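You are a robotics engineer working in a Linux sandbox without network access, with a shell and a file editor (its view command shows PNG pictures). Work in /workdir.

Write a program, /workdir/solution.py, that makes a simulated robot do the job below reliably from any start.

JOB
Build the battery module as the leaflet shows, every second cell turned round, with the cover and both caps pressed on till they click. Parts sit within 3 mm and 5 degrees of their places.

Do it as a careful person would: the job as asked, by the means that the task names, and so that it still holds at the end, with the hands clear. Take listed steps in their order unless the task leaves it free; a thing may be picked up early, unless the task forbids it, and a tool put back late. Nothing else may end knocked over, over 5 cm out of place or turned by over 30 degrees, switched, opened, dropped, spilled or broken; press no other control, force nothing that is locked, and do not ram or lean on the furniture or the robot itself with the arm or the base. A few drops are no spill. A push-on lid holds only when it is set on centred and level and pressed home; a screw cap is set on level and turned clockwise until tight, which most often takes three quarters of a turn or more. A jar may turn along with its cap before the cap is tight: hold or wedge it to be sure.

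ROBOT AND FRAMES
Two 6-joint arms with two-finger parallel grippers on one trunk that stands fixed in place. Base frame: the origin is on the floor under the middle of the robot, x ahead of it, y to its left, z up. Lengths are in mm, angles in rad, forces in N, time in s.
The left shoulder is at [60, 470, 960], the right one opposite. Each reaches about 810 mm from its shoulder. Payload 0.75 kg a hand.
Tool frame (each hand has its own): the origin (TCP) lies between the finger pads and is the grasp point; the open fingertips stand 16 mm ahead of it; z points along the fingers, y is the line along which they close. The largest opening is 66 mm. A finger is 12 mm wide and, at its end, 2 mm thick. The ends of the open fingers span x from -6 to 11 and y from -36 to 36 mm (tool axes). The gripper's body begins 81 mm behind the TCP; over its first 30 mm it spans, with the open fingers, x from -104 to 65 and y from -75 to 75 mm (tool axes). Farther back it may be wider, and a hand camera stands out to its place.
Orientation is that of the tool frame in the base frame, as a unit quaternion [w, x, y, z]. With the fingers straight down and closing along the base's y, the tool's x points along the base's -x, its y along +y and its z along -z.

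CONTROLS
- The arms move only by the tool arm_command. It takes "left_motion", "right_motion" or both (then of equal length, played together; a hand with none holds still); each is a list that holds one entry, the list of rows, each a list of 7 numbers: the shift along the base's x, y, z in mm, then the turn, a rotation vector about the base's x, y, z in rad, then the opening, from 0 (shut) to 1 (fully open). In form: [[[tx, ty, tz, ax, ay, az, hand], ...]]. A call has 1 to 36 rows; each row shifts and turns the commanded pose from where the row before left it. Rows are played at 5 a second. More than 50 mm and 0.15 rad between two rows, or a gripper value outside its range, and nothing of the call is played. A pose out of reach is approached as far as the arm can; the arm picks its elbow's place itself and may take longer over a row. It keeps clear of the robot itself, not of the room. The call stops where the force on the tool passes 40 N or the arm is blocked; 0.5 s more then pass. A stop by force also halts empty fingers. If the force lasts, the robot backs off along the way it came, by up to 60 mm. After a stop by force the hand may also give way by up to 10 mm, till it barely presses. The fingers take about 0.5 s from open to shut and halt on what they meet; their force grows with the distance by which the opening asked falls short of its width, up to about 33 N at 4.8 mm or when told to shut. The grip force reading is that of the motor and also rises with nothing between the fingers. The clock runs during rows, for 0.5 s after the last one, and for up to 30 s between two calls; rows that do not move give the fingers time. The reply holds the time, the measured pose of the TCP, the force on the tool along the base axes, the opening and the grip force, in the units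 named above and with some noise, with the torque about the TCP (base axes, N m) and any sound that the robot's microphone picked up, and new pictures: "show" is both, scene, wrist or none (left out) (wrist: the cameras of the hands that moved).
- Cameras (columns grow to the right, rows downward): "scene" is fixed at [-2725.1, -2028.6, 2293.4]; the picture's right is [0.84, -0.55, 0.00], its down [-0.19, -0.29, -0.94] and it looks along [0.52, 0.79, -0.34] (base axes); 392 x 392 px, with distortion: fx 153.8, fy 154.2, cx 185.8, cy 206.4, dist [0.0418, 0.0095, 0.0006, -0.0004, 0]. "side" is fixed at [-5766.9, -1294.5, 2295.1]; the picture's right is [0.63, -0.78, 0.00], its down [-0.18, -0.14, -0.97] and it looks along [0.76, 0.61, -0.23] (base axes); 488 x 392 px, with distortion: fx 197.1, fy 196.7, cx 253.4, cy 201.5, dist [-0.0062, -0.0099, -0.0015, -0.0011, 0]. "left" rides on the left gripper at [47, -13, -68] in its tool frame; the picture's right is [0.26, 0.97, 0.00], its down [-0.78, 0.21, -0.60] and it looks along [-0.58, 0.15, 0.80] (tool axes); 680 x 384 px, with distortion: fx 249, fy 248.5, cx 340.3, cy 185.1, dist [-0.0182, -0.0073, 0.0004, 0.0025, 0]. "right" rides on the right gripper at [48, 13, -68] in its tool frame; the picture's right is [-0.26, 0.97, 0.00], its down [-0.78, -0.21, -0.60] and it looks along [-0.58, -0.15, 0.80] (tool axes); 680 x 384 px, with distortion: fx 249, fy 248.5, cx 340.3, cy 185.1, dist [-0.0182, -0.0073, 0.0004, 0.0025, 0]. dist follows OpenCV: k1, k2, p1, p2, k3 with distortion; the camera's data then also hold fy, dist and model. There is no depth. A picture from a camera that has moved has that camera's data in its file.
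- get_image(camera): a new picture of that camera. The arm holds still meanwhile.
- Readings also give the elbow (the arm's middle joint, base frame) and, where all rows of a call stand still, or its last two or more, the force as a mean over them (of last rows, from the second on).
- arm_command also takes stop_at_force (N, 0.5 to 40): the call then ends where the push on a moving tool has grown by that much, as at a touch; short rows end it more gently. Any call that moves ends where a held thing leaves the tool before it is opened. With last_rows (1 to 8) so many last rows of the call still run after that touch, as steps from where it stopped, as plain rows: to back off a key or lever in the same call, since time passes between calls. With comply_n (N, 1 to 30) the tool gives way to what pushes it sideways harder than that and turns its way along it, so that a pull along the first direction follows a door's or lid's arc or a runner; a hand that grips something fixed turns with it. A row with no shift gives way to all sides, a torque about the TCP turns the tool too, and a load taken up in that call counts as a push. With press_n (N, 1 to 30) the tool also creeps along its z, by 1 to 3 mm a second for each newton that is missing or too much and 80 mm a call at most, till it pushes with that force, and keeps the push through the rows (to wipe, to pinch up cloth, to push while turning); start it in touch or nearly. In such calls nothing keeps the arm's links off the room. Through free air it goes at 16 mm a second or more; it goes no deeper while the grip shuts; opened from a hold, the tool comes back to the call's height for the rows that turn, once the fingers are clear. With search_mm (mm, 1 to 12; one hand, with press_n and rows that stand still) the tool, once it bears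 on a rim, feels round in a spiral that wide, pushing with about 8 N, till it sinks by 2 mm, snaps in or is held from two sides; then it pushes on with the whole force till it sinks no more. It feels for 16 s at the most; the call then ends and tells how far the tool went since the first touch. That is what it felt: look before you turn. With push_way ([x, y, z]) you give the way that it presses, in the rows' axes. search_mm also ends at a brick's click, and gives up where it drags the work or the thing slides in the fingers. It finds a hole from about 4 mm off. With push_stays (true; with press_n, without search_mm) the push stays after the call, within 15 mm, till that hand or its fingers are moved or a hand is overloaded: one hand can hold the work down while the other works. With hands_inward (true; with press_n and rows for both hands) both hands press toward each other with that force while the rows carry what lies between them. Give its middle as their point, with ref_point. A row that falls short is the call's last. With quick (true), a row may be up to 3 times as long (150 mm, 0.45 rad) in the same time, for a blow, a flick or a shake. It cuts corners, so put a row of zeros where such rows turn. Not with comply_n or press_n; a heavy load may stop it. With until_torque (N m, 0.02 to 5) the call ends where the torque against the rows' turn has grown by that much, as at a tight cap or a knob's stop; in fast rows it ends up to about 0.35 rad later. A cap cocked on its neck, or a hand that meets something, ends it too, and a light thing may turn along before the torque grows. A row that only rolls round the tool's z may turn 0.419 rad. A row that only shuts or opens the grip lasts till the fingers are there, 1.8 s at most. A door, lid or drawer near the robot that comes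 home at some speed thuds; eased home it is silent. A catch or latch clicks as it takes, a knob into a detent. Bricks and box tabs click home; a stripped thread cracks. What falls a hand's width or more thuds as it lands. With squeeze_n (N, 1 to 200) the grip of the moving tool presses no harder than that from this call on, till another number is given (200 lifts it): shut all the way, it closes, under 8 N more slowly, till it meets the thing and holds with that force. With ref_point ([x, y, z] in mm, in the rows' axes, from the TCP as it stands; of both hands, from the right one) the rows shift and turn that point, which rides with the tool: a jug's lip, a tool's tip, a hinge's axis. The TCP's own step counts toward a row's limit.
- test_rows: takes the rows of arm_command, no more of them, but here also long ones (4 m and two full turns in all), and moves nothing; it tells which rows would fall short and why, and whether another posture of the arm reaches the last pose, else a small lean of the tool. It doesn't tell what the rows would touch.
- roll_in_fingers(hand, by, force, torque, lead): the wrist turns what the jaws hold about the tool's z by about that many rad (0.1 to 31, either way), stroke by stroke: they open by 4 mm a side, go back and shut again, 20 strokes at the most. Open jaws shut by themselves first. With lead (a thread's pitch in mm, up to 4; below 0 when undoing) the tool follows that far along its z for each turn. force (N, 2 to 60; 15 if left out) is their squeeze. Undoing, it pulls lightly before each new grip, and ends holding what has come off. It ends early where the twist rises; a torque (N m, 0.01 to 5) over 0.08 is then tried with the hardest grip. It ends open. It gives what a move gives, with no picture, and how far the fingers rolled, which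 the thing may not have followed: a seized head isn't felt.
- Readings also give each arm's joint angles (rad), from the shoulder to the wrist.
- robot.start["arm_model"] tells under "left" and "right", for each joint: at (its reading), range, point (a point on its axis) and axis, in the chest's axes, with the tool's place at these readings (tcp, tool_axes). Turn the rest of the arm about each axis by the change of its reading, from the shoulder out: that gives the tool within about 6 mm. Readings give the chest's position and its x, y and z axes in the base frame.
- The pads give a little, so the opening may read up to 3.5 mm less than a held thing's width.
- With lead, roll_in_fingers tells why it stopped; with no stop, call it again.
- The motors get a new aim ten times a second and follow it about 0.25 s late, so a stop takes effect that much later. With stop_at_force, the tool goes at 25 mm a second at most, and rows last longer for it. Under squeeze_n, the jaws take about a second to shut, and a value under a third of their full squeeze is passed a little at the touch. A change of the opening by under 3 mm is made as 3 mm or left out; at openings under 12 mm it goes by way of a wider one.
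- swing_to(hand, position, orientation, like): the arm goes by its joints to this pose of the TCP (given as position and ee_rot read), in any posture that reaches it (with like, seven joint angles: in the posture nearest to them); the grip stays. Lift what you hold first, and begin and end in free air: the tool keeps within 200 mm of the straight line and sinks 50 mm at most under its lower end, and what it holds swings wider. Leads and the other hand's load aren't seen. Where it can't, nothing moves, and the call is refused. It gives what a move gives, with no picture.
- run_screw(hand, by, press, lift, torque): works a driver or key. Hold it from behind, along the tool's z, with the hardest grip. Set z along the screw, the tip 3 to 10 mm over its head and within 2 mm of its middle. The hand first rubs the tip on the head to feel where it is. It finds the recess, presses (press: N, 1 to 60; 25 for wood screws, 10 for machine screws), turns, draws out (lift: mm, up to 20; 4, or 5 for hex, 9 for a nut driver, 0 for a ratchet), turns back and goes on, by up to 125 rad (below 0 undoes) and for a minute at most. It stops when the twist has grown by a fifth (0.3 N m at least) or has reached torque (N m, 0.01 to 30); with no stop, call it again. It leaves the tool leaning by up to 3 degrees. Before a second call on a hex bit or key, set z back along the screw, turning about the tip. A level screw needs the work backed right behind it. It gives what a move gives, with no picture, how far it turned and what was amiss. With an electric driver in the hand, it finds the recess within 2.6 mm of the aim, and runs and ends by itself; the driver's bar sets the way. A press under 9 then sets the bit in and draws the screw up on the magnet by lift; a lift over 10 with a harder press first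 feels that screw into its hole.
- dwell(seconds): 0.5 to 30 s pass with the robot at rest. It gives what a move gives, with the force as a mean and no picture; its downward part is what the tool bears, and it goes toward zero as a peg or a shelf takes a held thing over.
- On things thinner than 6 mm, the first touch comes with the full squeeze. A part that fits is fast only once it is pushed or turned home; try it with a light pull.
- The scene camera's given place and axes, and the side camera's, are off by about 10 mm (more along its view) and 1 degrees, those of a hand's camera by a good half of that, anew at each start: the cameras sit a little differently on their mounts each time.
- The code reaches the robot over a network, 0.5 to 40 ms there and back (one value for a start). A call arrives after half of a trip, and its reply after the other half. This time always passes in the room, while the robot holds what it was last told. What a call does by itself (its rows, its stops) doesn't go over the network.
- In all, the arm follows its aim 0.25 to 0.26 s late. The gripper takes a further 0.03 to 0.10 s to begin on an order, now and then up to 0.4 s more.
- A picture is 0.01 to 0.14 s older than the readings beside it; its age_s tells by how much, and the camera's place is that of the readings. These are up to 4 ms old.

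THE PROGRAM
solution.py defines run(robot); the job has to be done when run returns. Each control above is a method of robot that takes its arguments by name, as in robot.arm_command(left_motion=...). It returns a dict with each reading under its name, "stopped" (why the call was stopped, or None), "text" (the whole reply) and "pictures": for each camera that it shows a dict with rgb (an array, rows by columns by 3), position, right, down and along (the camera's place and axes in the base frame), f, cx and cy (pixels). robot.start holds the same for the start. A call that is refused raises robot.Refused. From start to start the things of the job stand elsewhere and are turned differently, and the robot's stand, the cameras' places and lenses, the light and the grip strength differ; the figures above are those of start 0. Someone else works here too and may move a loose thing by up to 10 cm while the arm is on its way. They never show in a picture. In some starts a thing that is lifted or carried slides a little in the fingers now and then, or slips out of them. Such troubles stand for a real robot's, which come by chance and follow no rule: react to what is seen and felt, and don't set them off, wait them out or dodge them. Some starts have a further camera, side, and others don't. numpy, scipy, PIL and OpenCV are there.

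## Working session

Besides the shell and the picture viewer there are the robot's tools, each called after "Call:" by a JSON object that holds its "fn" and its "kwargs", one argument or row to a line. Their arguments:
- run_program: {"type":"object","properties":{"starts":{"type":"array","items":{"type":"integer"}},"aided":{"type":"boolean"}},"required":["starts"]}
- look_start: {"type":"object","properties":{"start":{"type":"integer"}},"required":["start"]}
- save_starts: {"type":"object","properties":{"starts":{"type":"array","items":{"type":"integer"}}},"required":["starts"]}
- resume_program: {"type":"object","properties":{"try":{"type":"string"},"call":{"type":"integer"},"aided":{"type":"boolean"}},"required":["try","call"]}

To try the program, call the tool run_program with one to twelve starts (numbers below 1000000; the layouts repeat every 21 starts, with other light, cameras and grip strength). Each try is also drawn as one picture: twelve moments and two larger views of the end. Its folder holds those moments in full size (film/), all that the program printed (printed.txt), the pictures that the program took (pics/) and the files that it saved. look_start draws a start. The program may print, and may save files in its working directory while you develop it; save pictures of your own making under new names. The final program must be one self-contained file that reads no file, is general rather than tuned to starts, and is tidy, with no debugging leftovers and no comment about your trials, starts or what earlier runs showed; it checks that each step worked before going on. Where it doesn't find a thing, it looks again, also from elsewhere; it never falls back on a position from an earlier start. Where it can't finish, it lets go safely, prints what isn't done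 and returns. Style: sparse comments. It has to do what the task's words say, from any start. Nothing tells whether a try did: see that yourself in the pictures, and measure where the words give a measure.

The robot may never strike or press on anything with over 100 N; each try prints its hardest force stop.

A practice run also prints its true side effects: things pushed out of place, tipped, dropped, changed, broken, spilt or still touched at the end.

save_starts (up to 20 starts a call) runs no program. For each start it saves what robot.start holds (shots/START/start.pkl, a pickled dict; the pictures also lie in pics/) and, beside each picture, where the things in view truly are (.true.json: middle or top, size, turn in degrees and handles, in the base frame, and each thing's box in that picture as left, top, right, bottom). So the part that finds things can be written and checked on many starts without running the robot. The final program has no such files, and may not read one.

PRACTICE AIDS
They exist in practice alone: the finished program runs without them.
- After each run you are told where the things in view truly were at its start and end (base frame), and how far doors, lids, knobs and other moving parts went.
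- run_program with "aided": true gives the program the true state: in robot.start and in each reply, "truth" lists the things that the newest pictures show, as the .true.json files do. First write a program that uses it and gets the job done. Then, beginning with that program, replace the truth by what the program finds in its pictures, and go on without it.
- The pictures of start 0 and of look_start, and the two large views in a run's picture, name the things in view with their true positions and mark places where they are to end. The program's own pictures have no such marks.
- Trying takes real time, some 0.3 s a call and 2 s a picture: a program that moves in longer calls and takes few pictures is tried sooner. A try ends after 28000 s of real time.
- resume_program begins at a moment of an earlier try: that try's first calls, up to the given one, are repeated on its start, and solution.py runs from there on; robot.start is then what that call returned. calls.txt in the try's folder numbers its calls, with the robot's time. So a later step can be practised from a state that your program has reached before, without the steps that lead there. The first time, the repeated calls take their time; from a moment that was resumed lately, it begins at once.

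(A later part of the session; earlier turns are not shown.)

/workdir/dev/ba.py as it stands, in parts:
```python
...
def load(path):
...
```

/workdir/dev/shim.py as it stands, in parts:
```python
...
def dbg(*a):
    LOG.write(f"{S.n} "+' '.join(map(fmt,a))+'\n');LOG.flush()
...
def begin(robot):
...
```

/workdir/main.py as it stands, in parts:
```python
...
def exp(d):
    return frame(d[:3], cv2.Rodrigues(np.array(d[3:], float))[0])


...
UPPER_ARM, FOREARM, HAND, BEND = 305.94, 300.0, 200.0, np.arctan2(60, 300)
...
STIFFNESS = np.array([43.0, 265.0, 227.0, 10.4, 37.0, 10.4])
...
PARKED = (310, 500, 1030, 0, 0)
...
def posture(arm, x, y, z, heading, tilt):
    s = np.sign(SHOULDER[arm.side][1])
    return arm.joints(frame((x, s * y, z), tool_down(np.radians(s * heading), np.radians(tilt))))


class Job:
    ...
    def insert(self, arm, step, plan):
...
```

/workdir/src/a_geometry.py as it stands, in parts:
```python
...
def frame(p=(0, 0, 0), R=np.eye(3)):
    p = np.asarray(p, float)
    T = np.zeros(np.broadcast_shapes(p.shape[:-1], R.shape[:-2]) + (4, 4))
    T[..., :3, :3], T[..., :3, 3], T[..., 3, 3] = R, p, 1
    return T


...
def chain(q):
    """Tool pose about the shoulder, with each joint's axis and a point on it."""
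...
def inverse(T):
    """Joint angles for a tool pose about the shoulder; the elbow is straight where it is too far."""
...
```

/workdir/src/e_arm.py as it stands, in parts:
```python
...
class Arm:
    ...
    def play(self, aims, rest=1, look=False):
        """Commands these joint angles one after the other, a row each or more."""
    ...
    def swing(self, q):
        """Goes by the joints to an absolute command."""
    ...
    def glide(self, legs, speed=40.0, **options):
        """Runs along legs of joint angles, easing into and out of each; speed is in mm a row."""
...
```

```bash
cd /workdir && cat > /tmp/f1.py <<'E'
import sys; sys.path.insert(0,'/workdir/dev')
from data import *
DD={s:pickle.load(open(f'/workdir/runs/012_start{s}/D.pkl','rb')) for s in (2,7,14)}
def tau(q,F,T):
    P,ax,pt=chain(q);J=np.vstack([np.cross(ax,P[:3,3]-pt).T*1e-3,ax.T]);return J.T@np.r_[F,T]
for i,(side,tag,ok,q,aim,F,T,st) in enumerate(DD[2]):
    if side=='right':break
    o=f'{tag:5} q1 {q[1]:.2f} q2 {q[2]:.2f} '
    for s in DD:
      for k in (i,i+len(DD[s])//2)[:1+(s==2)]:
        side,tag,ok,q,aim,F,T,st=DD[s][k];r=np.array([np.cos(q[0]),np.sin(q[0]),0]);t=tau(q,F,T)
        o+=f'| {F@r:5.1f} {F[2]:5.1f} t {t[1]:4.1f} {t[2]:4.1f} '
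        if s==2 and side=='left': o+=f'd {((q-aim)*STIFFNESS)[[1,2,4]]}'
    print(o)
E
python3 /tmp/f1.py
```

```text
start q1 0.30 q2 1.50 | -13.5  -1.2 t  0.6  4.1 d [1.77 2.04 0.36]| -15.6  -2.6 t  1.3  5.1 | -13.0  -1.8 t  1.0  4.3 | -15.7  -2.3 t  1.2  5.1 
out   q1 0.41 q2 1.29 | -16.3  -3.8 t  1.3  4.7 d [2.04 1.82 0.14]| -18.5  -4.5 t  1.6  5.5 | -17.3  -4.4 t  1.7  5.3 | -18.6  -5.2 t  1.9  5.7 
out   q1 0.51 q2 1.09 | -18.5  -4.5 t  1.5  4.9 d [2.83 0.91 0.36]| -10.6  -1.6 t  0.7  2.9 | -20.5  -5.4 t  2.3  6.0 | -21.6  -6.4 t  2.4  6.2 
out   q1 0.56 q2 0.99 | -20.2  -5.2 t  1.8  5.2 d [3.1  0.68 0.25]| -22.7  -6.6 t  2.5  6.2 | -22.9  -7.2 t  2.8  6.4 | -23.6  -7.1 t  2.8  6.6 
out   q1 0.61 q2 0.89 | -21.7  -6.1 t  2.2  5.5 d [2.57 1.14 0.29]| -24.4  -7.9 t  3.2  6.6 | -24.6  -7.5 t  3.0  6.5 | -25.4  -7.6 t  2.9  6.6 
out   q1 0.66 q2 0.79 | -23.5  -7.0 t  2.7  5.8 d [2.83 1.14 0.25]| -26.9  -8.3 t  3.3  6.8 | -26.7  -8.9 t  3.7  7.0 | -27.5  -8.8 t  3.5  7.0 
out   q1 0.70 q2 0.72 | -24.8  -7.5 t  2.9  5.8 d [2.3  2.04 0.1 ]| -28.2  -9.2 t  3.7  6.9 | -28.0  -9.4 t  3.9  7.0 | -28.9  -9.1 t  3.6  7.0 
out   q1 0.73 q2 0.64 | -25.7  -7.7 t  3.0  5.8 d [3.36 1.14 0.06]| -29.5  -9.3 t  3.8  6.8 | -29.4 -10.1 t  4.3  7.2 | -29.6 -10.0 t  4.1  7.0 
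out   q1 0.76 q2 0.58 | -26.0  -8.2 t  3.2  5.7 d [ 1.77  2.72 -0.01]| -30.0  -9.6 t  3.9  6.7 | -30.1 -10.4 t  4.4  6.9 | -30.5 -10.4 t  4.3  7.0 
out   q1 0.81 q2 0.49 | -25.8  -7.7 t  2.9  5.2 d [2.83 1.59 0.06]| -28.7  -9.2 t  3.7  6.0 | -17.0  -4.6 t  2.1  3.7 | -29.6  -9.8 t  4.0  6.3 
out   q1 0.85 q2 0.42 | -23.8  -7.3 t  2.8  4.5 d [ 2.3   2.72 -0.08]| -25.5  -7.5 t  2.9  4.7 | -23.6  -7.1 t  2.7  4.3 | -26.3  -8.4 t  3.4  5.1 
in    q1 0.80 q2 0.50 |  31.3   7.0 t -2.1 -5.4 d [14.56  0.91 -0.05]|  33.6   8.1 t -2.6 -6.0 |  32.3   8.7 t -3.0 -6.0 |  33.6   8.4 t -2.7 -6.1 
in    q1 0.76 q2 0.58 |  31.5   7.4 t -2.3 -6.0 d [14.47  0.23  0.03]|  34.3   8.4 t -2.7 -6.6 |  33.5   9.4 t -3.3 -6.8 |  34.7   8.8 t -2.9 -6.8 
in    q1 0.73 q2 0.65 |  31.1   7.0 t -2.1 -6.1 d [14.39  0.23  0.06]|  34.0   8.3 t -2.7 -6.9 |  32.5   8.9 t -3.1 -7.0 |  34.1   8.6 t -2.8 -7.0 
in    q1 0.69 q2 0.72 |  29.8   6.3 t -1.8 -6.1 d [13.76  0.68  0.06]|  32.8   7.5 t -2.3 -6.8 |  32.2   8.5 t -2.8 -7.0 |  32.9   8.2 t -2.7 -7.1 
in    q1 0.65 q2 0.81 |  28.5   5.8 t -1.5 -6.0 d [13.1   1.14 -0.05]|  31.4   7.1 t -2.2 -6.8 |  30.3   7.5 t -2.4 -6.8 |  30.7   7.6 t -2.5 -6.9 
in    q1 0.60 q2 0.91 |  26.3   4.7 t -1.1 -5.7 d [12.91  1.82 -0.16]|  28.5   6.2 t -1.9 -6.6 |  27.7   7.1 t -2.4 -6.7 |  28.7   6.9 t -2.2 -6.8 
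in    q1 0.55 q2 1.00 |  24.4   3.8 t -0.7 -5.4 d [12.96  1.13 -0.08]|  26.6   5.3 t -1.5 -6.4 |  26.1   5.9 t -1.8 -6.4 |  26.9   5.5 t -1.5 -6.4 
in    q1 0.50 q2 1.11 |  22.4   3.2 t -0.5 -5.1 d [12.45  1.59 -0.05]|  24.7   4.4 t -1.1 -6.0 |  23.3   4.8 t -1.3 -5.9 |  24.8   4.9 t -1.3 -6.2 
in    q1 0.40 q2 1.30 |  20.0   1.8 t  0.1 -4.6 d [12.95 -0.68  0.36]|  21.4   3.0 t -0.6 -5.5 |  20.5   3.6 t -0.9 -5.5 |  21.6   3.1 t -0.5 -5.4 
start q1 0.56 q2 1.50 |   1.7   5.2 t -2.8 -2.1 d [ 2.04 -0.91  0.4 ]|   2.9   5.2 t -2.9 -2.5 |   4.8   5.1 t -3.0 -3.0 |   4.4   5.7 t -3.3 -3.0 
out   q1 0.65 q2 1.30 | -16.3   1.0 t  0.8  4.3 d [ 0.98  3.4  -0.12]| -19.4   0.3 t  1.3  5.2 | -19.6  -0.5 t  1.7  5.5 | -19.6  -0.2 t  1.5  5.4 
out   q1 0.75 q2 1.10 | -19.7   0.3 t  1.2  4.8 d [ 1.77  3.63 -0.2 ]| -22.3  -0.2 t  1.7  5.6 | -23.2  -0.8 t  2.2  6.1 | -23.0  -0.7 t  2.0  5.9 
out   q1 0.81 q2 1.00 | -21.1  -0.0 t  1.5  4.9 d [ 2.04  3.41 -0.12]| -24.1  -0.6 t  2.1  5.9 | -25.0  -1.3 t  2.6  6.4 | -24.7  -1.2 t  2.5  6.3 
out   q1 0.85 q2 0.90 | -22.7  -0.8 t  2.0  5.3 d [ 1.24  3.86 -0.08]| -26.2  -0.7 t  2.3  6.1 | -26.6  -1.7 t  3.0  6.5 | -27.0  -1.6 t  2.8  6.5 
out   q1 0.91 q2 0.80 | -24.7  -1.0 t  2.4  5.5 d [ 2.3   3.18 -0.08]| -28.1  -1.4 t  2.9  6.4 | -28.8  -1.6 t  3.1  6.6 | -28.7  -1.9 t  3.3  6.7 
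out   q1 0.95 q2 0.72 | -26.3  -1.2 t  2.6  5.6 d [ 2.3   2.72 -0.01]| -29.9  -1.8 t  3.3  6.6 | -30.6  -2.4 t  3.8  6.9 | -30.5  -1.5 t  3.1  6.6 
out   q1 0.98 q2 0.65 | -27.7  -0.9 t  2.5  5.5 d [ 2.83  2.04 -0.01]| -30.9  -1.7 t  3.3  6.5 | -31.5  -2.4 t  3.8  6.7 |  -6.6   0.5 t  0.6  1.5 
out   q1 1.01 q2 0.58 | -28.1  -1.1 t  2.6  5.3 d [ 1.24  4.09 -0.12]| -32.1  -1.9 t  3.5  6.4 | -31.8  -1.8 t  3.5  6.3 | -30.6  -1.8 t  3.3  6.0 
out   q1 1.05 q2 0.51 | -28.0  -1.2 t  2.6  5.0 d [ 1.24  4.31 -0.2 ]| -25.1  -0.7 t  2.7  4.9 | -30.6  -1.9 t  3.4  5.6 | -32.0  -1.9 t  3.4  5.9 
out   q1 1.10 q2 0.41 | -25.3  -0.6 t  2.1  4.0 d [3.36 0.68 0.21]| -27.5  -1.0 t  2.7  4.7 | -27.3  -1.8 t  3.0  4.6 |  10.0   1.0 t -1.2 -1.7 
in    q1 1.06 q2 0.48 |  32.9  -0.8 t -1.6 -4.9 d [18.65 -4.54  0.73]|  28.0  -1.8 t -1.0 -4.2 |  32.3  -0.1 t -1.9 -4.9 |  33.9  -0.5 t -2.0 -5.3 
in    q1 1.02 q2 0.56 |  33.9  -1.1 t -1.5 -5.4 d [17.51 -3.41  0.62]|  36.5  -0.1 t -2.4 -6.4 |  35.6   0.1 t -2.3 -6.0 |  37.0   0.1 t -2.5 -6.4 
in    q1 0.99 q2 0.63 |  33.2  -1.0 t -1.5 -5.6 d [17.95 -4.09  0.66]|  36.1  -0.5 t -2.1 -6.4 |  35.6   0.4 t -2.5 -6.6 |  36.3  -0.0 t -2.3 -6.6 
in    q1 0.94 q2 0.72 |  32.0  -1.4 t -1.2 -5.6 d [14.92 -0.23  0.29]|  34.4  -0.7 t -1.9 -6.5 |  34.0  -0.2 t -2.0 -6.4 |  35.1  -0.0 t -2.2 -6.7 
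in    q1 0.91 q2 0.79 |  30.0  -1.6 t -0.9 -5.5 d [15.84 -1.36  0.36]|  32.5  -0.7 t -1.7 -6.4 |  32.1  -0.2 t -1.9 -6.4 |  33.2  -0.4 t -2.0 -6.7 
in    q1 0.85 q2 0.91 |  27.6  -2.4 t -0.3 -5.2 d [14.58  1.36 -0.01]|  30.2  -1.1 t -1.3 -6.2 |  29.8  -0.8 t -1.3 -6.1 |  30.3  -1.2 t -1.2 -6.1 
in    q1 0.81 q2 0.99 |  25.9  -2.4 t -0.2 -5.1 d [15.41 -1.59  0.51]|  27.2  -1.8 t -0.7 -5.6 |  27.6  -0.8 t -1.3 -6.0 |  27.8  -1.6 t -0.8 -5.8 
in    q1 0.76 q2 1.09 |  24.0  -2.9 t  0.2 -4.8 d [15.95 -2.04  0.4 ]|  25.7  -2.1 t -0.4 -5.5 |  24.9  -1.6 t -0.7 -5.5 |  25.7  -2.1 t -0.4 -5.5 
in    q1 0.66 q2 1.29 |  20.3  -3.5 t  0.6 -4.3 d [14.55 -1.59  0.51]|  22.5  -2.6 t -0.1 -5.2 |  21.4  -2.2 t -0.1 -4.9 |  21.3  -3.5 t  0.3 -4.8 
x     q1 0.60 q2 1.01 |   2.2  -6.9 t  4.0  2.0 d [12.92  4.99 -0.34]|  -1.0  -8.0 t  4.6  3.0 |  -3.1  -8.3 t  4.7  3.6 |  -1.5  -7.9 t  4.5  3.1 
down  q1 0.67 q2 1.00 | -17.6  -1.4 t  1.2  4.4 d [2.04 2.5  0.21]| -18.3  -1.6 t  1.4  4.6 | -21.4  -3.7 t  2.4  5.7 | -22.3  -2.9 t  2.3  6.1 
up    q1 0.60 q2 1.01 |  18.9  -0.4 t  0.5 -3.6 d [13.19  1.67 -0.08]|   6.4  -5.1 t  3.1  0.6 |  18.0   0.1 t  0.1 -3.7 |   0.6  -7.0 t  4.0  2.3 
x     q1 0.76 q2 0.70 | -25.2  -6.3 t  2.9  5.8 d [ 2.3   2.95 -0.08]| -28.6  -7.4 t  3.5  6.8 | -29.3  -8.3 t  4.1  7.1 | -29.2  -8.2 t  3.9  7.1 
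down  q1 0.82 q2 0.69 | -23.3  -3.3 t  2.4  5.3 d [3.1  1.82 0.36]| -12.9   0.1 t  0.2  2.3 | -18.8  -1.8 t  1.6  4.1 | -25.8  -3.9 t  2.9  6.0 
up    q1 0.76 q2 0.70 |   7.1  -5.1 t  3.3  0.7 d [16.15 -0.45  0.32]|  19.9   0.0 t  0.4 -3.1 |  21.9   1.6 t -0.5 -4.0 |  26.0   2.8 t -1.1 -5.0 
x     q1 0.86 q2 0.49 | -25.8  -6.8 t  3.2  5.2 d [3.1  0.68 0.29]| -29.8  -7.8 t  3.7  6.1 | -30.4  -8.5 t  4.1  6.5 | -30.6  -8.9 t  4.3  6.6 
down  q1 0.91 q2 0.52 |  -7.3   2.2 t -1.3  0.3 d [ 0.98  3.41 -0.05]|   6.6   4.9 t -2.9 -2.5 |   5.4   5.2 t -3.1 -2.4 | -30.0  -5.5 t  3.3  5.8 
up    q1 0.86 q2 0.48 |   3.1  -6.1 t  3.8  1.8 d [16.65 -0.45  0.29]|   1.3  -6.7 t  4.1  2.2 |  -3.1  -7.9 t  4.7  3.1 |  31.2   4.5 t -2.0 -5.6 
x     q1 -0.35 q2 2.03 |  11.4   2.1 t  0.0 -3.5 d [ 6.3   0.73 -0.36]|  11.7   3.0 t -0.2 -3.9 |  11.0   3.9 t -0.2 -3.7 |  12.1   3.2 t -0.3 -4.1 
```

```bash
cd /workdir && cat > solution.py <<'E'
import sys
sys.path.insert(0,'/workdir/dev')
from shim import *
def run(robot):
    job,S,resumed=begin(robot)
    a=job.arms[1];a.swing(posture(a,*PARKED))
    def Q(q2,pitch):
        u=(q2-BEND)/2;q1=pitch-u-BEND;return np.array([0,q1,q2,0,np.pi-.5-q1-q2,0])
    def rep(tag): dbg(tag,'F',a.force,'T',np.array(a.reply['right_torque'])*10,'dq',(a.q-q0)*1e3,'q-aim',(a.q-a.aim)*1e3,'p',a.read[:3,3]-p0)
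    a.glide([np.linspace(a.q,Q(1.2,1.4),8)],30,rest=2)
    a.glide([np.linspace(a.q,Q(1.0,1.4),8)],20,rest=2);q0=a.q.copy();p0=a.read[:3,3].copy();rep('out')
    a.play([],5);rep('rest')
    def step(d,tag):
        T=chain(a.aim)[0];T=frame(T[:3,3]+d[:3],exp(np.array(d,float))[:3,:3]@T[:3,:3]);a.play([inverse(T)],3);rep(tag)
    for i in range(14): step([-.25,0,0,0,0,0],'in')
    for i in range(8): step([.25,0,0,0,0,0],'out')
    for i in range(10): step([0,0,2,0,0,0],'up')
    for i in range(12): step([0,.5,0,0,0,0],'left')
    for i in range(8): step([0,0,0,0,0,.002],'yaw')
E
```

```text
(no output)
```

Call:
{"fn": "run_program", "kwargs": {
  "starts": [7],
  "aided": true
}}

```text
start 7: the program ran to its end; ended at 78 s after 56 calls; force stops 0; side effects: none; picture: runs/013_start7/film.png
truly, at the start (base frame, mm): slim prismatic cell middle [607.0, -170.0, 795.0], turned 125.0 degrees; slim prismatic cell middle [475.0, -2.0, 795.0], turned -68.0 degrees; slim prismatic cell middle [532.0, 97.0, 795.0], turned -163.0 degrees; slim prismatic cell middle [358.0, 110.0, 795.0], turned -114.0 degrees; cell separator middle [431.0, -389.0, 792.0], turned -111.0 degrees; push-on link middle [272.0, -323.0, 748.0], turned 166.0 degrees; cell separator middle [409.0, -445.0, 792.0], turned -111.0 degrees; push-on link middle [302.0, -240.0, 748.0], turned -130.0 degrees; cell separator middle [388.0, -501.0, 792.0], turned -111.0 degrees; push-on link middle [557.0, -314.0, 748.0], turned -24.0 degrees; module cover middle [582.0, -525.0, 765.0], turned -50.0 degrees; black terminal cap middle [389.0, 268.0, 751.0], turned -88.0 degrees; separator stand middle [409.0, -445.0, 755.0], turned -111.0 degrees; module case middle [455.0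, -200.0, 798.0], turned -90.0 degrees
truly, at the end (base frame, mm): slim prismatic cell middle [607.0, -170.0, 795.0], turned 125.0 degrees; slim prismatic cell middle [475.0, -2.0, 795.0], turned -68.0 degrees; slim prismatic cell middle [532.0, 97.0, 795.0], turned -163.0 degrees; slim prismatic cell middle [358.0, 110.0, 795.0], turned -114.0 degrees; cell separator middle [431.0, -389.0, 792.0], turned -111.0 degrees; push-on link middle [272.0, -323.0, 748.0], turned 166.0 degrees; cell separator middle [409.0, -445.0, 792.0], turned -111.0 degrees; push-on link middle [302.0, -240.0, 748.0], turned -130.0 degrees; cell separator middle [388.0, -501.0, 792.0], turned -111.0 degrees; module cover middle [582.0, -525.0, 765.0], turned -50.0 degrees; black terminal cap middle [389.0, 268.0, 751.0], turned -88.0 degrees; leaflet middle [793.0, -162.0, 873.0], turned -91.0 degrees; separator stand middle [409.0, -445.0, 755.0], turned -111.0 degrees; module case middle [455.0, -200.0, 798.0], turned -90.0 degrees
```

```bash
cd /workdir && cat runs/013_start7/log.txt
```

```text
3 out F (-24.9 -0.1 -0.9) T (0.7 -2.7 -0.1) dq [0.0 0.0 0.0 | 0.0 0.0 0.0] q-aim [-2.8 14.7 6.0 | 57.3 441.7 -343.8] p (0.0 0.0 0.0)
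4 rest F (-23.4 -0.0 -0.5) T (0.8 -2.4 0.3) dq [0.0 0.0 -2.0 | 0.0 0.0 0.0] q-aim [-2.8 14.7 4.0 | 57.3 441.7 -343.8] p (0.3 0.1 0.2)
5 in F (-21.1 -0.3 -0.1) T (0.3 -2.4 -0.1) dq [0.0 0.0 -3.0 | 0.0 0.0 0.0] q-aim [-2.8 15.8 0.9 | 57.5 498.0 -344.1] p (0.5 0.1 0.4)
6 in F (-18.6 -0.5 -0.1) T (0.2 -2.0 0.0) dq [0.0 1.0 -5.0 | 0.0 57.3 0.0] q-aim [-2.8 17.9 -3.2 | 57.7 611.5 -344.4] p (0.6 0.3 0.6)
7 in F (-4.2 -0.2 1.8) T (0.6 0.2 0.0) dq [0.0 1.0 -5.0 | 0.0 57.3 0.0] q-aim [-2.8 19.1 -5.3 | 57.9 667.5 -344.7] p (0.7 0.3 0.4)
8 in F (-4.2 -0.5 1.9) T (0.4 0.2 0.1) dq [2.0 1.0 -5.0 | 0.0 57.3 0.0] q-aim [-0.8 20.2 -7.4 | 58.1 723.3 -345.1] p (0.6 0.4 0.2)
9 in F (-4.2 -0.2 1.6) T (0.6 0.4 0.5) dq [2.0 1.0 -5.0 | 0.0 57.3 0.0] q-aim [-0.8 21.3 -9.5 | 58.3 779.0 -345.4] p (0.5 0.4 -0.3)
10 in F (-3.9 -0.2 1.6) T (0.8 -0.2 0.2) dq [2.0 1.0 -5.0 | 0.0 57.3 0.0] q-aim [-0.8 22.4 -11.6 | 58.5 834.5 -345.7] p (0.5 0.4 -0.5)
11 in F (-3.2 -0.5 1.9) T (0.6 0.1 0.1) dq [2.0 3.0 -5.0 | 0.0 57.3 0.0] q-aim [-0.8 25.5 -13.6 | 58.7 889.9 -346.0] p (0.4 0.5 -0.7)
12 in F (-2.7 -0.3 1.3) T (0.6 0.3 0.3) dq [2.0 3.0 -5.0 | 0.0 57.3 0.0] q-aim [-0.8 26.6 -15.7 | 58.9 945.1 -346.3] p (0.4 0.5 -0.8)
13 in F (11.1 -0.7 3.4) T (0.5 2.9 0.0) dq [2.0 3.0 -2.0 | -57.3 -114.6 0.0] q-aim [-0.8 27.7 -14.8 | 1.8 828.3 -346.7] p (0.0 0.5 -2.2)
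14 in F (10.1 -0.3 3.0) T (0.4 2.7 0.2) dq [2.0 3.0 0.0 | -57.3 -114.6 0.0] q-aim [-0.8 28.8 -14.8 | 2.0 883.3 -347.0] p (-0.2 0.5 -2.6)
15 in F (13.6 -0.1 2.9) T (1.0 3.0 0.1) dq [2.0 3.0 4.0 | -57.3 -229.2 0.0] q-aim [-0.8 29.9 -12.9 | 2.2 823.4 -347.3] p (-0.9 0.7 -3.9)
16 in F (14.6 -0.6 2.5) T (0.7 3.0 -0.1) dq [2.0 3.0 9.0 | -57.3 -401.1 0.0] q-aim [-0.8 31.0 -9.9 | 2.4 706.2 -347.6] p (-1.5 0.8 -5.9)
17 in F (12.9 -0.2 2.1) T (0.5 3.2 0.1) dq [2.0 3.0 11.0 | -57.3 -401.1 0.0] q-aim [-0.8 32.1 -10.0 | 2.6 760.7 -347.9] p (-1.7 0.8 -6.2)
18 in F (11.4 -0.2 1.7) T (0.6 2.6 0.1) dq [2.0 3.0 11.0 | -57.3 -515.7 0.0] q-aim [-0.8 33.2 -12.0 | 2.8 700.4 -348.3] p (-1.8 1.0 -6.6)
19 out F (1.7 -0.0 0.1) T (0.0 -0.6 0.2) dq [2.0 3.0 12.0 | -57.3 -515.7 0.0] q-aim [-0.8 32.1 -9.0 | 2.6 646.1 -347.9] p (-1.9 1.0 -6.7)
20 out F (-3.6 -0.3 -0.9) T (0.6 -1.3 -0.3) dq [2.0 3.0 11.0 | -57.3 -515.7 0.0] q-aim [-0.8 31.0 -7.9 | 2.4 591.6 -347.6] p (-1.9 1.0 -6.6)
21 out F (-3.3 -0.2 -0.5) T (0.3 -0.8 -0.1) dq [2.0 3.0 11.0 | -57.3 -515.7 0.0] q-aim [-0.8 29.9 -5.9 | 2.2 537.0 -347.3] p (-1.9 1.0 -6.5)
22 out F (-2.7 -0.2 -0.4) T (-0.4 -1.0 0.0) dq [2.0 3.0 11.0 | -57.3 -515.7 0.0] q-aim [-0.8 28.8 -3.8 | 2.0 482.2 -347.0] p (-1.8 1.0 -6.5)
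23 out F (-19.2 -0.4 -2.3) T (0.2 -2.7 0.5) dq [2.0 3.0 9.0 | -57.3 -343.8 0.0] q-aim [-0.8 27.7 -3.8 | 1.8 599.1 -346.7] p (-2.1 1.1 -6.2)
24 out F (-17.6 -0.3 -2.3) T (0.2 -2.5 0.3) dq [2.0 3.0 9.0 | -57.3 -343.8 0.0] q-aim [-0.8 26.6 -1.7 | 1.6 544.1 -346.3] p (-1.9 1.1 -5.7)
25 out F (-15.1 -0.3 -1.6) T (0.0 -2.3 0.1) dq [2.0 3.0 7.0 | -57.3 -229.2 0.0] q-aim [-0.8 25.5 -1.6 | 1.4 603.4 -346.0] p (-1.7 1.1 -5.3)
26 out F (-15.4 0.2 -0.9) T (0.4 -1.3 0.1) dq [2.0 3.0 5.0 | -57.3 -229.2 0.0] q-aim [-0.8 24.4 -1.6 | 1.2 548.0 -345.7] p (-1.2 0.7 -5.2)
27 up F (-19.5 -0.0 -2.2) T (-0.2 -2.7 0.0) dq [2.0 3.0 5.0 | -57.3 0.0 0.0] q-aim [-0.8 26.4 1.6 | 0.4 483.9 -344.5] p (-1.7 0.6 -5.0)
28 up F (-13.4 -0.5 -2.1) T (0.0 -2.5 0.1) dq [2.0 3.0 2.0 | -57.3 286.5 0.0] q-aim [-0.8 28.3 1.8 | -0.4 475.3 -343.3] p (-1.6 0.8 -4.0)
29 up F (-15.7 0.0 -2.2) T (0.2 -1.5 0.5) dq [2.0 3.0 -9.0 | -57.3 802.1 0.0] q-aim [-0.8 30.2 -5.9 | -1.2 694.1 -342.2] p (-0.9 1.1 -1.4)
30 up F (-18.1 -0.1 -3.0) T (0.1 -2.4 0.4) dq [2.0 3.0 -9.0 | -57.3 974.0 0.0] q-aim [-0.8 32.0 -2.5 | -1.9 567.2 -341.0] p (-1.1 1.1 -1.1)
31 up F (-17.0 -0.2 -3.4) T (0.1 -2.8 0.5) dq [2.0 3.0 -10.0 | -57.3 1260.5 0.0] q-aim [-0.8 33.8 -0.0 | -2.7 553.2 -339.8] p (-1.8 0.9 -0.7)
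32 up F (-11.3 -0.3 -2.8) T (0.1 -0.6 0.1) dq [2.0 3.0 -19.0 | -57.3 1776.2 0.0] q-aim [-0.8 35.5 -5.5 | -3.5 766.5 -338.6] p (-1.0 1.0 2.2)
33 up F (-15.6 -0.6 -3.8) T (0.3 -2.8 0.3) dq [2.0 3.0 -21.0 | -57.3 2062.6 57.3] q-aim [-0.8 37.3 -3.9 | -4.2 748.7 -280.2] p (-1.8 1.0 2.5)
34 up F (-16.1 -0.6 -3.9) T (0.4 -2.6 0.5) dq [2.0 1.0 -28.0 | -57.3 2406.4 57.3] q-aim [-0.8 36.9 -7.3 | -4.9 786.4 -279.0] p (-1.3 1.0 4.3)
35 up F (-8.1 -0.1 -3.5) T (0.2 -2.2 -0.4) dq [2.0 1.0 -30.0 | -57.3 2578.3 57.3] q-aim [-0.8 38.6 -5.5 | -5.7 650.2 -277.9] p (-1.0 1.1 5.4)
36 up F (-12.5 0.0 -4.3) T (0.0 -3.0 0.0) dq [2.0 1.0 -31.0 | -57.3 2864.8 57.3] q-aim [-0.8 40.1 -2.7 | -6.4 626.7 -276.7] p (-1.6 1.3 5.5)
37 left F (0.1 -0.6 -1.9) T (0.7 1.5 -0.1) dq [3.0 1.0 -33.0 | -57.3 2864.8 57.3] q-aim [-0.7 40.1 -4.7 | 26.6 626.2 -343.0] p (-1.4 1.4 5.9)
38 left F (-3.7 -0.4 -2.3) T (0.2 -0.6 0.3) dq [3.0 1.0 -33.0 | -57.3 2864.8 57.3] q-aim [-1.6 40.1 -4.6 | 59.5 625.5 -409.2] p (-1.3 1.3 6.5)
39 left F (-7.5 -0.7 -3.3) T (0.2 -2.2 -0.1) dq [3.0 1.0 -33.0 | -57.3 2864.8 57.3] q-aim [-2.5 40.1 -4.6 | 92.5 624.7 -475.5] p (-1.1 1.4 6.9)
40 left F (-4.5 -0.5 -2.8) T (-1.0 2.9 0.2) dq [5.0 1.0 -35.0 | -171.9 2979.4 286.5] q-aim [-1.4 40.1 -6.6 | 10.9 738.4 -312.5] p (-1.2 2.3 7.1)
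41 left F (3.6 -0.3 -0.8) T (-0.5 2.9 0.1) dq [5.0 1.0 -35.0 | -171.9 2864.8 286.5] q-aim [-2.4 40.1 -6.6 | 43.9 622.7 -378.8] p (-0.9 2.4 7.4)
42 left F (4.1 -0.1 -0.6) T (-0.3 2.4 0.5) dq [5.0 0.0 -35.0 | -171.9 2864.8 286.5] q-aim [-3.3 39.1 -6.5 | 76.8 621.5 -445.0] p (-0.8 2.5 7.6)
43 left F (7.8 -0.5 -0.1) T (-0.3 2.2 0.5) dq [5.0 0.0 -35.0 | -171.9 2864.8 343.8] q-aim [-4.2 39.1 -6.5 | 109.8 620.2 -453.9] p (-0.6 3.1 7.9)
44 left F (7.4 -0.2 -0.3) T (0.1 2.0 0.3) dq [7.0 0.0 -35.0 | -171.9 2864.8 343.8] q-aim [-3.1 39.0 -6.5 | 142.7 618.7 -520.2] p (-0.6 3.2 8.0)
45 left F (8.7 -0.7 0.4) T (0.5 2.6 0.7) dq [7.0 0.0 -35.0 | -171.9 2807.5 458.4] q-aim [-4.0 39.0 -6.4 | 175.7 559.8 -471.8] p (-0.7 4.5 7.9)
46 left F (-10.5 -0.5 -3.3) T (0.6 -1.3 0.2) dq [9.0 0.0 -35.0 | -171.9 2807.5 573.0] q-aim [-2.9 39.0 -6.4 | 208.6 558.1 -423.4] p (-0.5 5.2 8.3)
47 left F (4.1 -0.5 -0.8) T (0.8 1.1 0.0) dq [9.0 0.0 -35.0 | -171.9 2807.5 573.0] q-aim [-3.8 38.9 -6.3 | 241.6 556.3 -489.6] p (-0.4 5.3 8.5)
48 left F (4.5 -0.8 -0.6) T (0.8 0.5 0.0) dq [9.0 0.0 -35.0 | -171.9 2807.5 573.0] q-aim [-4.7 38.9 -6.3 | 274.5 554.3 -555.9] p (-0.4 5.4 8.7)
49 yaw F (4.3 -0.6 -0.7) T (0.7 0.7 0.2) dq [10.0 0.0 -35.0 | -171.9 2807.5 573.0] q-aim [-3.4 38.9 -6.3 | 189.3 556.1 -384.6] p (-0.3 5.5 8.8)
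50 yaw F (4.1 -0.6 -0.8) T (0.4 0.5 0.2) dq [10.0 -2.0 -35.0 | -171.9 2807.5 573.0] q-aim [-3.0 36.9 -6.3 | 104.1 557.6 -213.3] p (-0.3 5.7 9.1)
51 yaw F (2.7 -0.5 -0.6) T (0.5 0.9 0.4) dq [10.0 -2.0 -35.0 | -171.9 2807.5 687.5] q-aim [-2.7 37.0 -6.3 | 18.8 558.9 72.5] p (-0.3 5.8 9.2)
52 yaw F (1.9 -0.4 -0.6) T (0.8 0.9 0.2) dq [10.0 -2.0 -35.0 | -171.9 2807.5 687.5] q-aim [-2.3 37.0 -6.3 | -66.4 559.8 243.8] p (-0.3 5.9 9.4)
53 yaw F (2.6 -0.3 -0.7) T (0.7 0.8 0.3) dq [10.0 -2.0 -35.0 | -171.9 2807.5 687.5] q-aim [-1.9 37.0 -6.3 | -151.6 560.4 415.1] p (-0.2 6.0 9.5)
54 yaw F (-4.1 0.2 -2.1) T (-0.7 -2.2 -0.4) dq [10.0 -2.0 -35.0 | 229.2 2807.5 0.0] q-aim [-1.6 37.0 -6.3 | 164.2 560.8 -101.1] p (-0.1 7.0 9.6)
55 yaw F (-3.5 0.7 -2.0) T (-0.7 -2.2 -0.3) dq [10.0 -2.0 -37.0 | 229.2 2807.5 0.0] q-aim [-1.2 37.0 -8.3 | 78.9 560.8 70.2] p (0.0 6.9 9.9)
56 yaw F (-2.6 0.7 -1.8) T (-0.3 -1.8 -0.1) dq [10.0 -2.0 -37.0 | 229.2 2807.5 0.0] q-aim [-0.9 37.0 -8.3 | -6.3 560.5 241.4] p (0.1 6.8 10.1)
```

```bash
cd /workdir && sed -n 46,50p runs/011_start4/calls.txt | cut -c1-400; cat > solution.py <<'E'
import numpy as np
def run(robot):
    def rep(t,r): print(t,r['clock'],r['right_position'],r['right_joint angles'],r['right_wrist_force'],(r['stopped'] or '')[:30])
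    rep('start',robot.start);print(robot.start['text'][:330])
    for z in (0,0,0,5,5,5,5,5,5,-5,-5,-5):
        rep(z,robot.arm_command(right_motion=[[[0,0,z,0,0,0,0]]+[[0]*7]*2]))
E
```

```text
46 109.8 s arm_command
47 110.7 s arm_command
48 111.8 s arm_command
49 113.7 s arm_command
50 115.8 s arm_command
```

Call:
{"fn": "resume_program", "kwargs": {
  "try": "011_start4",
  "call": 48,
  "aided": true
}}

```text
start 4: the program ran to its end; ended at 125 s after 12 calls; force stops 1, the hardest at 40 N; side effects: pm cell1 is still touched; picture: runs/014_start4/film.png
truly, at the start (base frame, mm): slim prismatic cell middle [349.0, -73.0, 795.0], turned 22.0 degrees; slim prismatic cell middle [560.0, 134.0, 795.0], turned -2.0 degrees; slim prismatic cell middle [362.0, 105.0, 795.0], turned 27.0 degrees; slim prismatic cell middle [480.0, 248.0, 795.0], turned -3.0 degrees; cell separator middle [448.0, -280.0, 792.0], turned -83.0 degrees; push-on link middle [742.0, -471.0, 748.0], turned 155.0 degrees; cell separator middle [455.0, -339.0, 792.0], turned -83.0 degrees; push-on link middle [411.0, -167.0, 748.0], turned 173.0 degrees; cell separator middle [463.0, -399.0, 792.0], turned -83.0 degrees; push-on link middle [664.0, -485.0, 748.0], turned -168.0 degrees; module cover middle [644.0, -346.0, 765.0], turned 101.0 degrees; black terminal cap middle [416.0, 285.0, 751.0], turned 76.0 degrees; red terminal cap middle [470.0, 380.0, 751.0], turned 176.0 degrees; module case middle [505.0, -100.0, 798.0], turned -90.0 degrees; separator stand middle [455.0, -339.0, 755.0], turned -83.0 degrees
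truly, at the end (base frame, mm): slim prismatic cell middle [502.0, -52.0, 896.0], turned -90.0 degrees; slim prismatic cell middle [560.0, 134.0, 795.0], turned -2.0 degrees; slim prismatic cell middle [362.0, 105.0, 795.0], turned 27.0 degrees; slim prismatic cell middle [480.0, 248.0, 795.0], turned -3.0 degrees; cell separator middle [448.0, -280.0, 792.0], turned -83.0 degrees; cell separator middle [455.0, -339.0, 792.0], turned -83.0 degrees; push-on link middle [411.0, -167.0, 748.0], turned 173.0 degrees; cell separator middle [463.0, -399.0, 792.0], turned -83.0 degrees; push-on link middle [664.0, -485.0, 748.0], turned -168.0 degrees; module cover middle [644.0, -346.0, 765.0], turned 101.0 degrees; black terminal cap middle [416.0, 285.0, 751.0], turned 76.0 degrees; red terminal cap middle [470.0, 380.0, 751.0], turned 176.0 degrees; module case middle [505.0, -100.0, 798.0], turned -90.0 degrees; leaflet middle [815.0, -9.0, 873.0], turned -90.0 degrees; separator stand middle [455.0, -339.0, 755.0], turned -83.0 degrees
start 111.8 [502.8, -44.6, 951.5] [0.867, 0.885, 0.0, 0.576, -0.323, 1.461, 0.806] [5.6, 7.3, 0.5] stopped in row 2 (right hand):
clock: 111.8
left_position: [303.8, 493.9, 1030.4]
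left_ee_rot: [-0.002, -0.008, 1.0, -0.013]
left_wrist_force: [1.5, -0.2, 1.2]
left_torque: [-0.03, 0.23, -0.06]
left_width: 66.0
left_grasp_force: 0.0
left_joint angles: [-0.119, -0.368, 0.0, 2.042, 0.026, 1.473, -0.106]
left_elbow: [8.0, 464.0, 1260.9]
right_position: [502.8, -
0 112.9 [502.5, -44.8, 950.9] [0.867, 0.887, 0.0, 0.578, -0.321, 1.461, 0.806] [3.2, 5.3, -0.6] 
0 114.0 [502.4, -44.8, 950.6] [0.867, 0.887, 0.0, 0.578, -0.321, 1.461, 0.806] [2.6, 3.7, -0.5] 
0 115.1 [502.3, -45.0, 950.2] [0.867, 0.887, 0.0, 0.579, -0.321, 1.461, 0.806] [1.4, 2.1, -2.5] 
5 116.2 [502.5, -44.9, 957.3] [0.867, 0.888, 0.0, 0.553, -0.323, 1.478, 0.805] [-19.1, -23.8, -10.9] 
5 117.3 [502.5, -45.3, 962.6] [0.867, 0.892, 0.0, 0.527, -0.323, 1.499, 0.796] [-18.3, -21.8, -10.8] 
5 118.4 [502.3, -45.5, 965.8] [0.867, 0.901, 0.0, 0.501, -0.323, 1.518, 0.789] [-16.9, -21.2, -10.8] 
5 119.5 [503.1, -44.8, 971.9] [0.867, 0.92, 0.0, 0.443, -0.323, 1.553, 0.778] [-3.6, -4.6, -4.2] 
5 120.6 [503.0, -44.9, 977.2] [0.867, 0.934, 0.0, 0.396, -0.323, 1.583, 0.768] [-15.4, -19.9, -10.0] 
5 121.7 [503.0, -45.1, 981.8] [0.867, 0.953, 0.0, 0.342, -0.323, 1.616, 0.756] [-12.3, -14.9, -8.7] 
-5 122.9 [503.3, -44.4, 975.9] [0.867, 0.951, 0.0, 0.367, -0.323, 1.599, 0.757] [3.7, 4.7, 0.1] 
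-5 124.0 [503.5, -44.2, 960.1] [0.867, 0.948, 0.0, 0.426, -0.321, 1.562, 0.771] [10.5, 13.6, -0.4] 
-5 125.1 [503.0, -44.9, 944.6] [0.867, 0.944, 0.0, 0.483, -0.321, 1.527, 0.782] [20.1, 23.5, -1.3]
```

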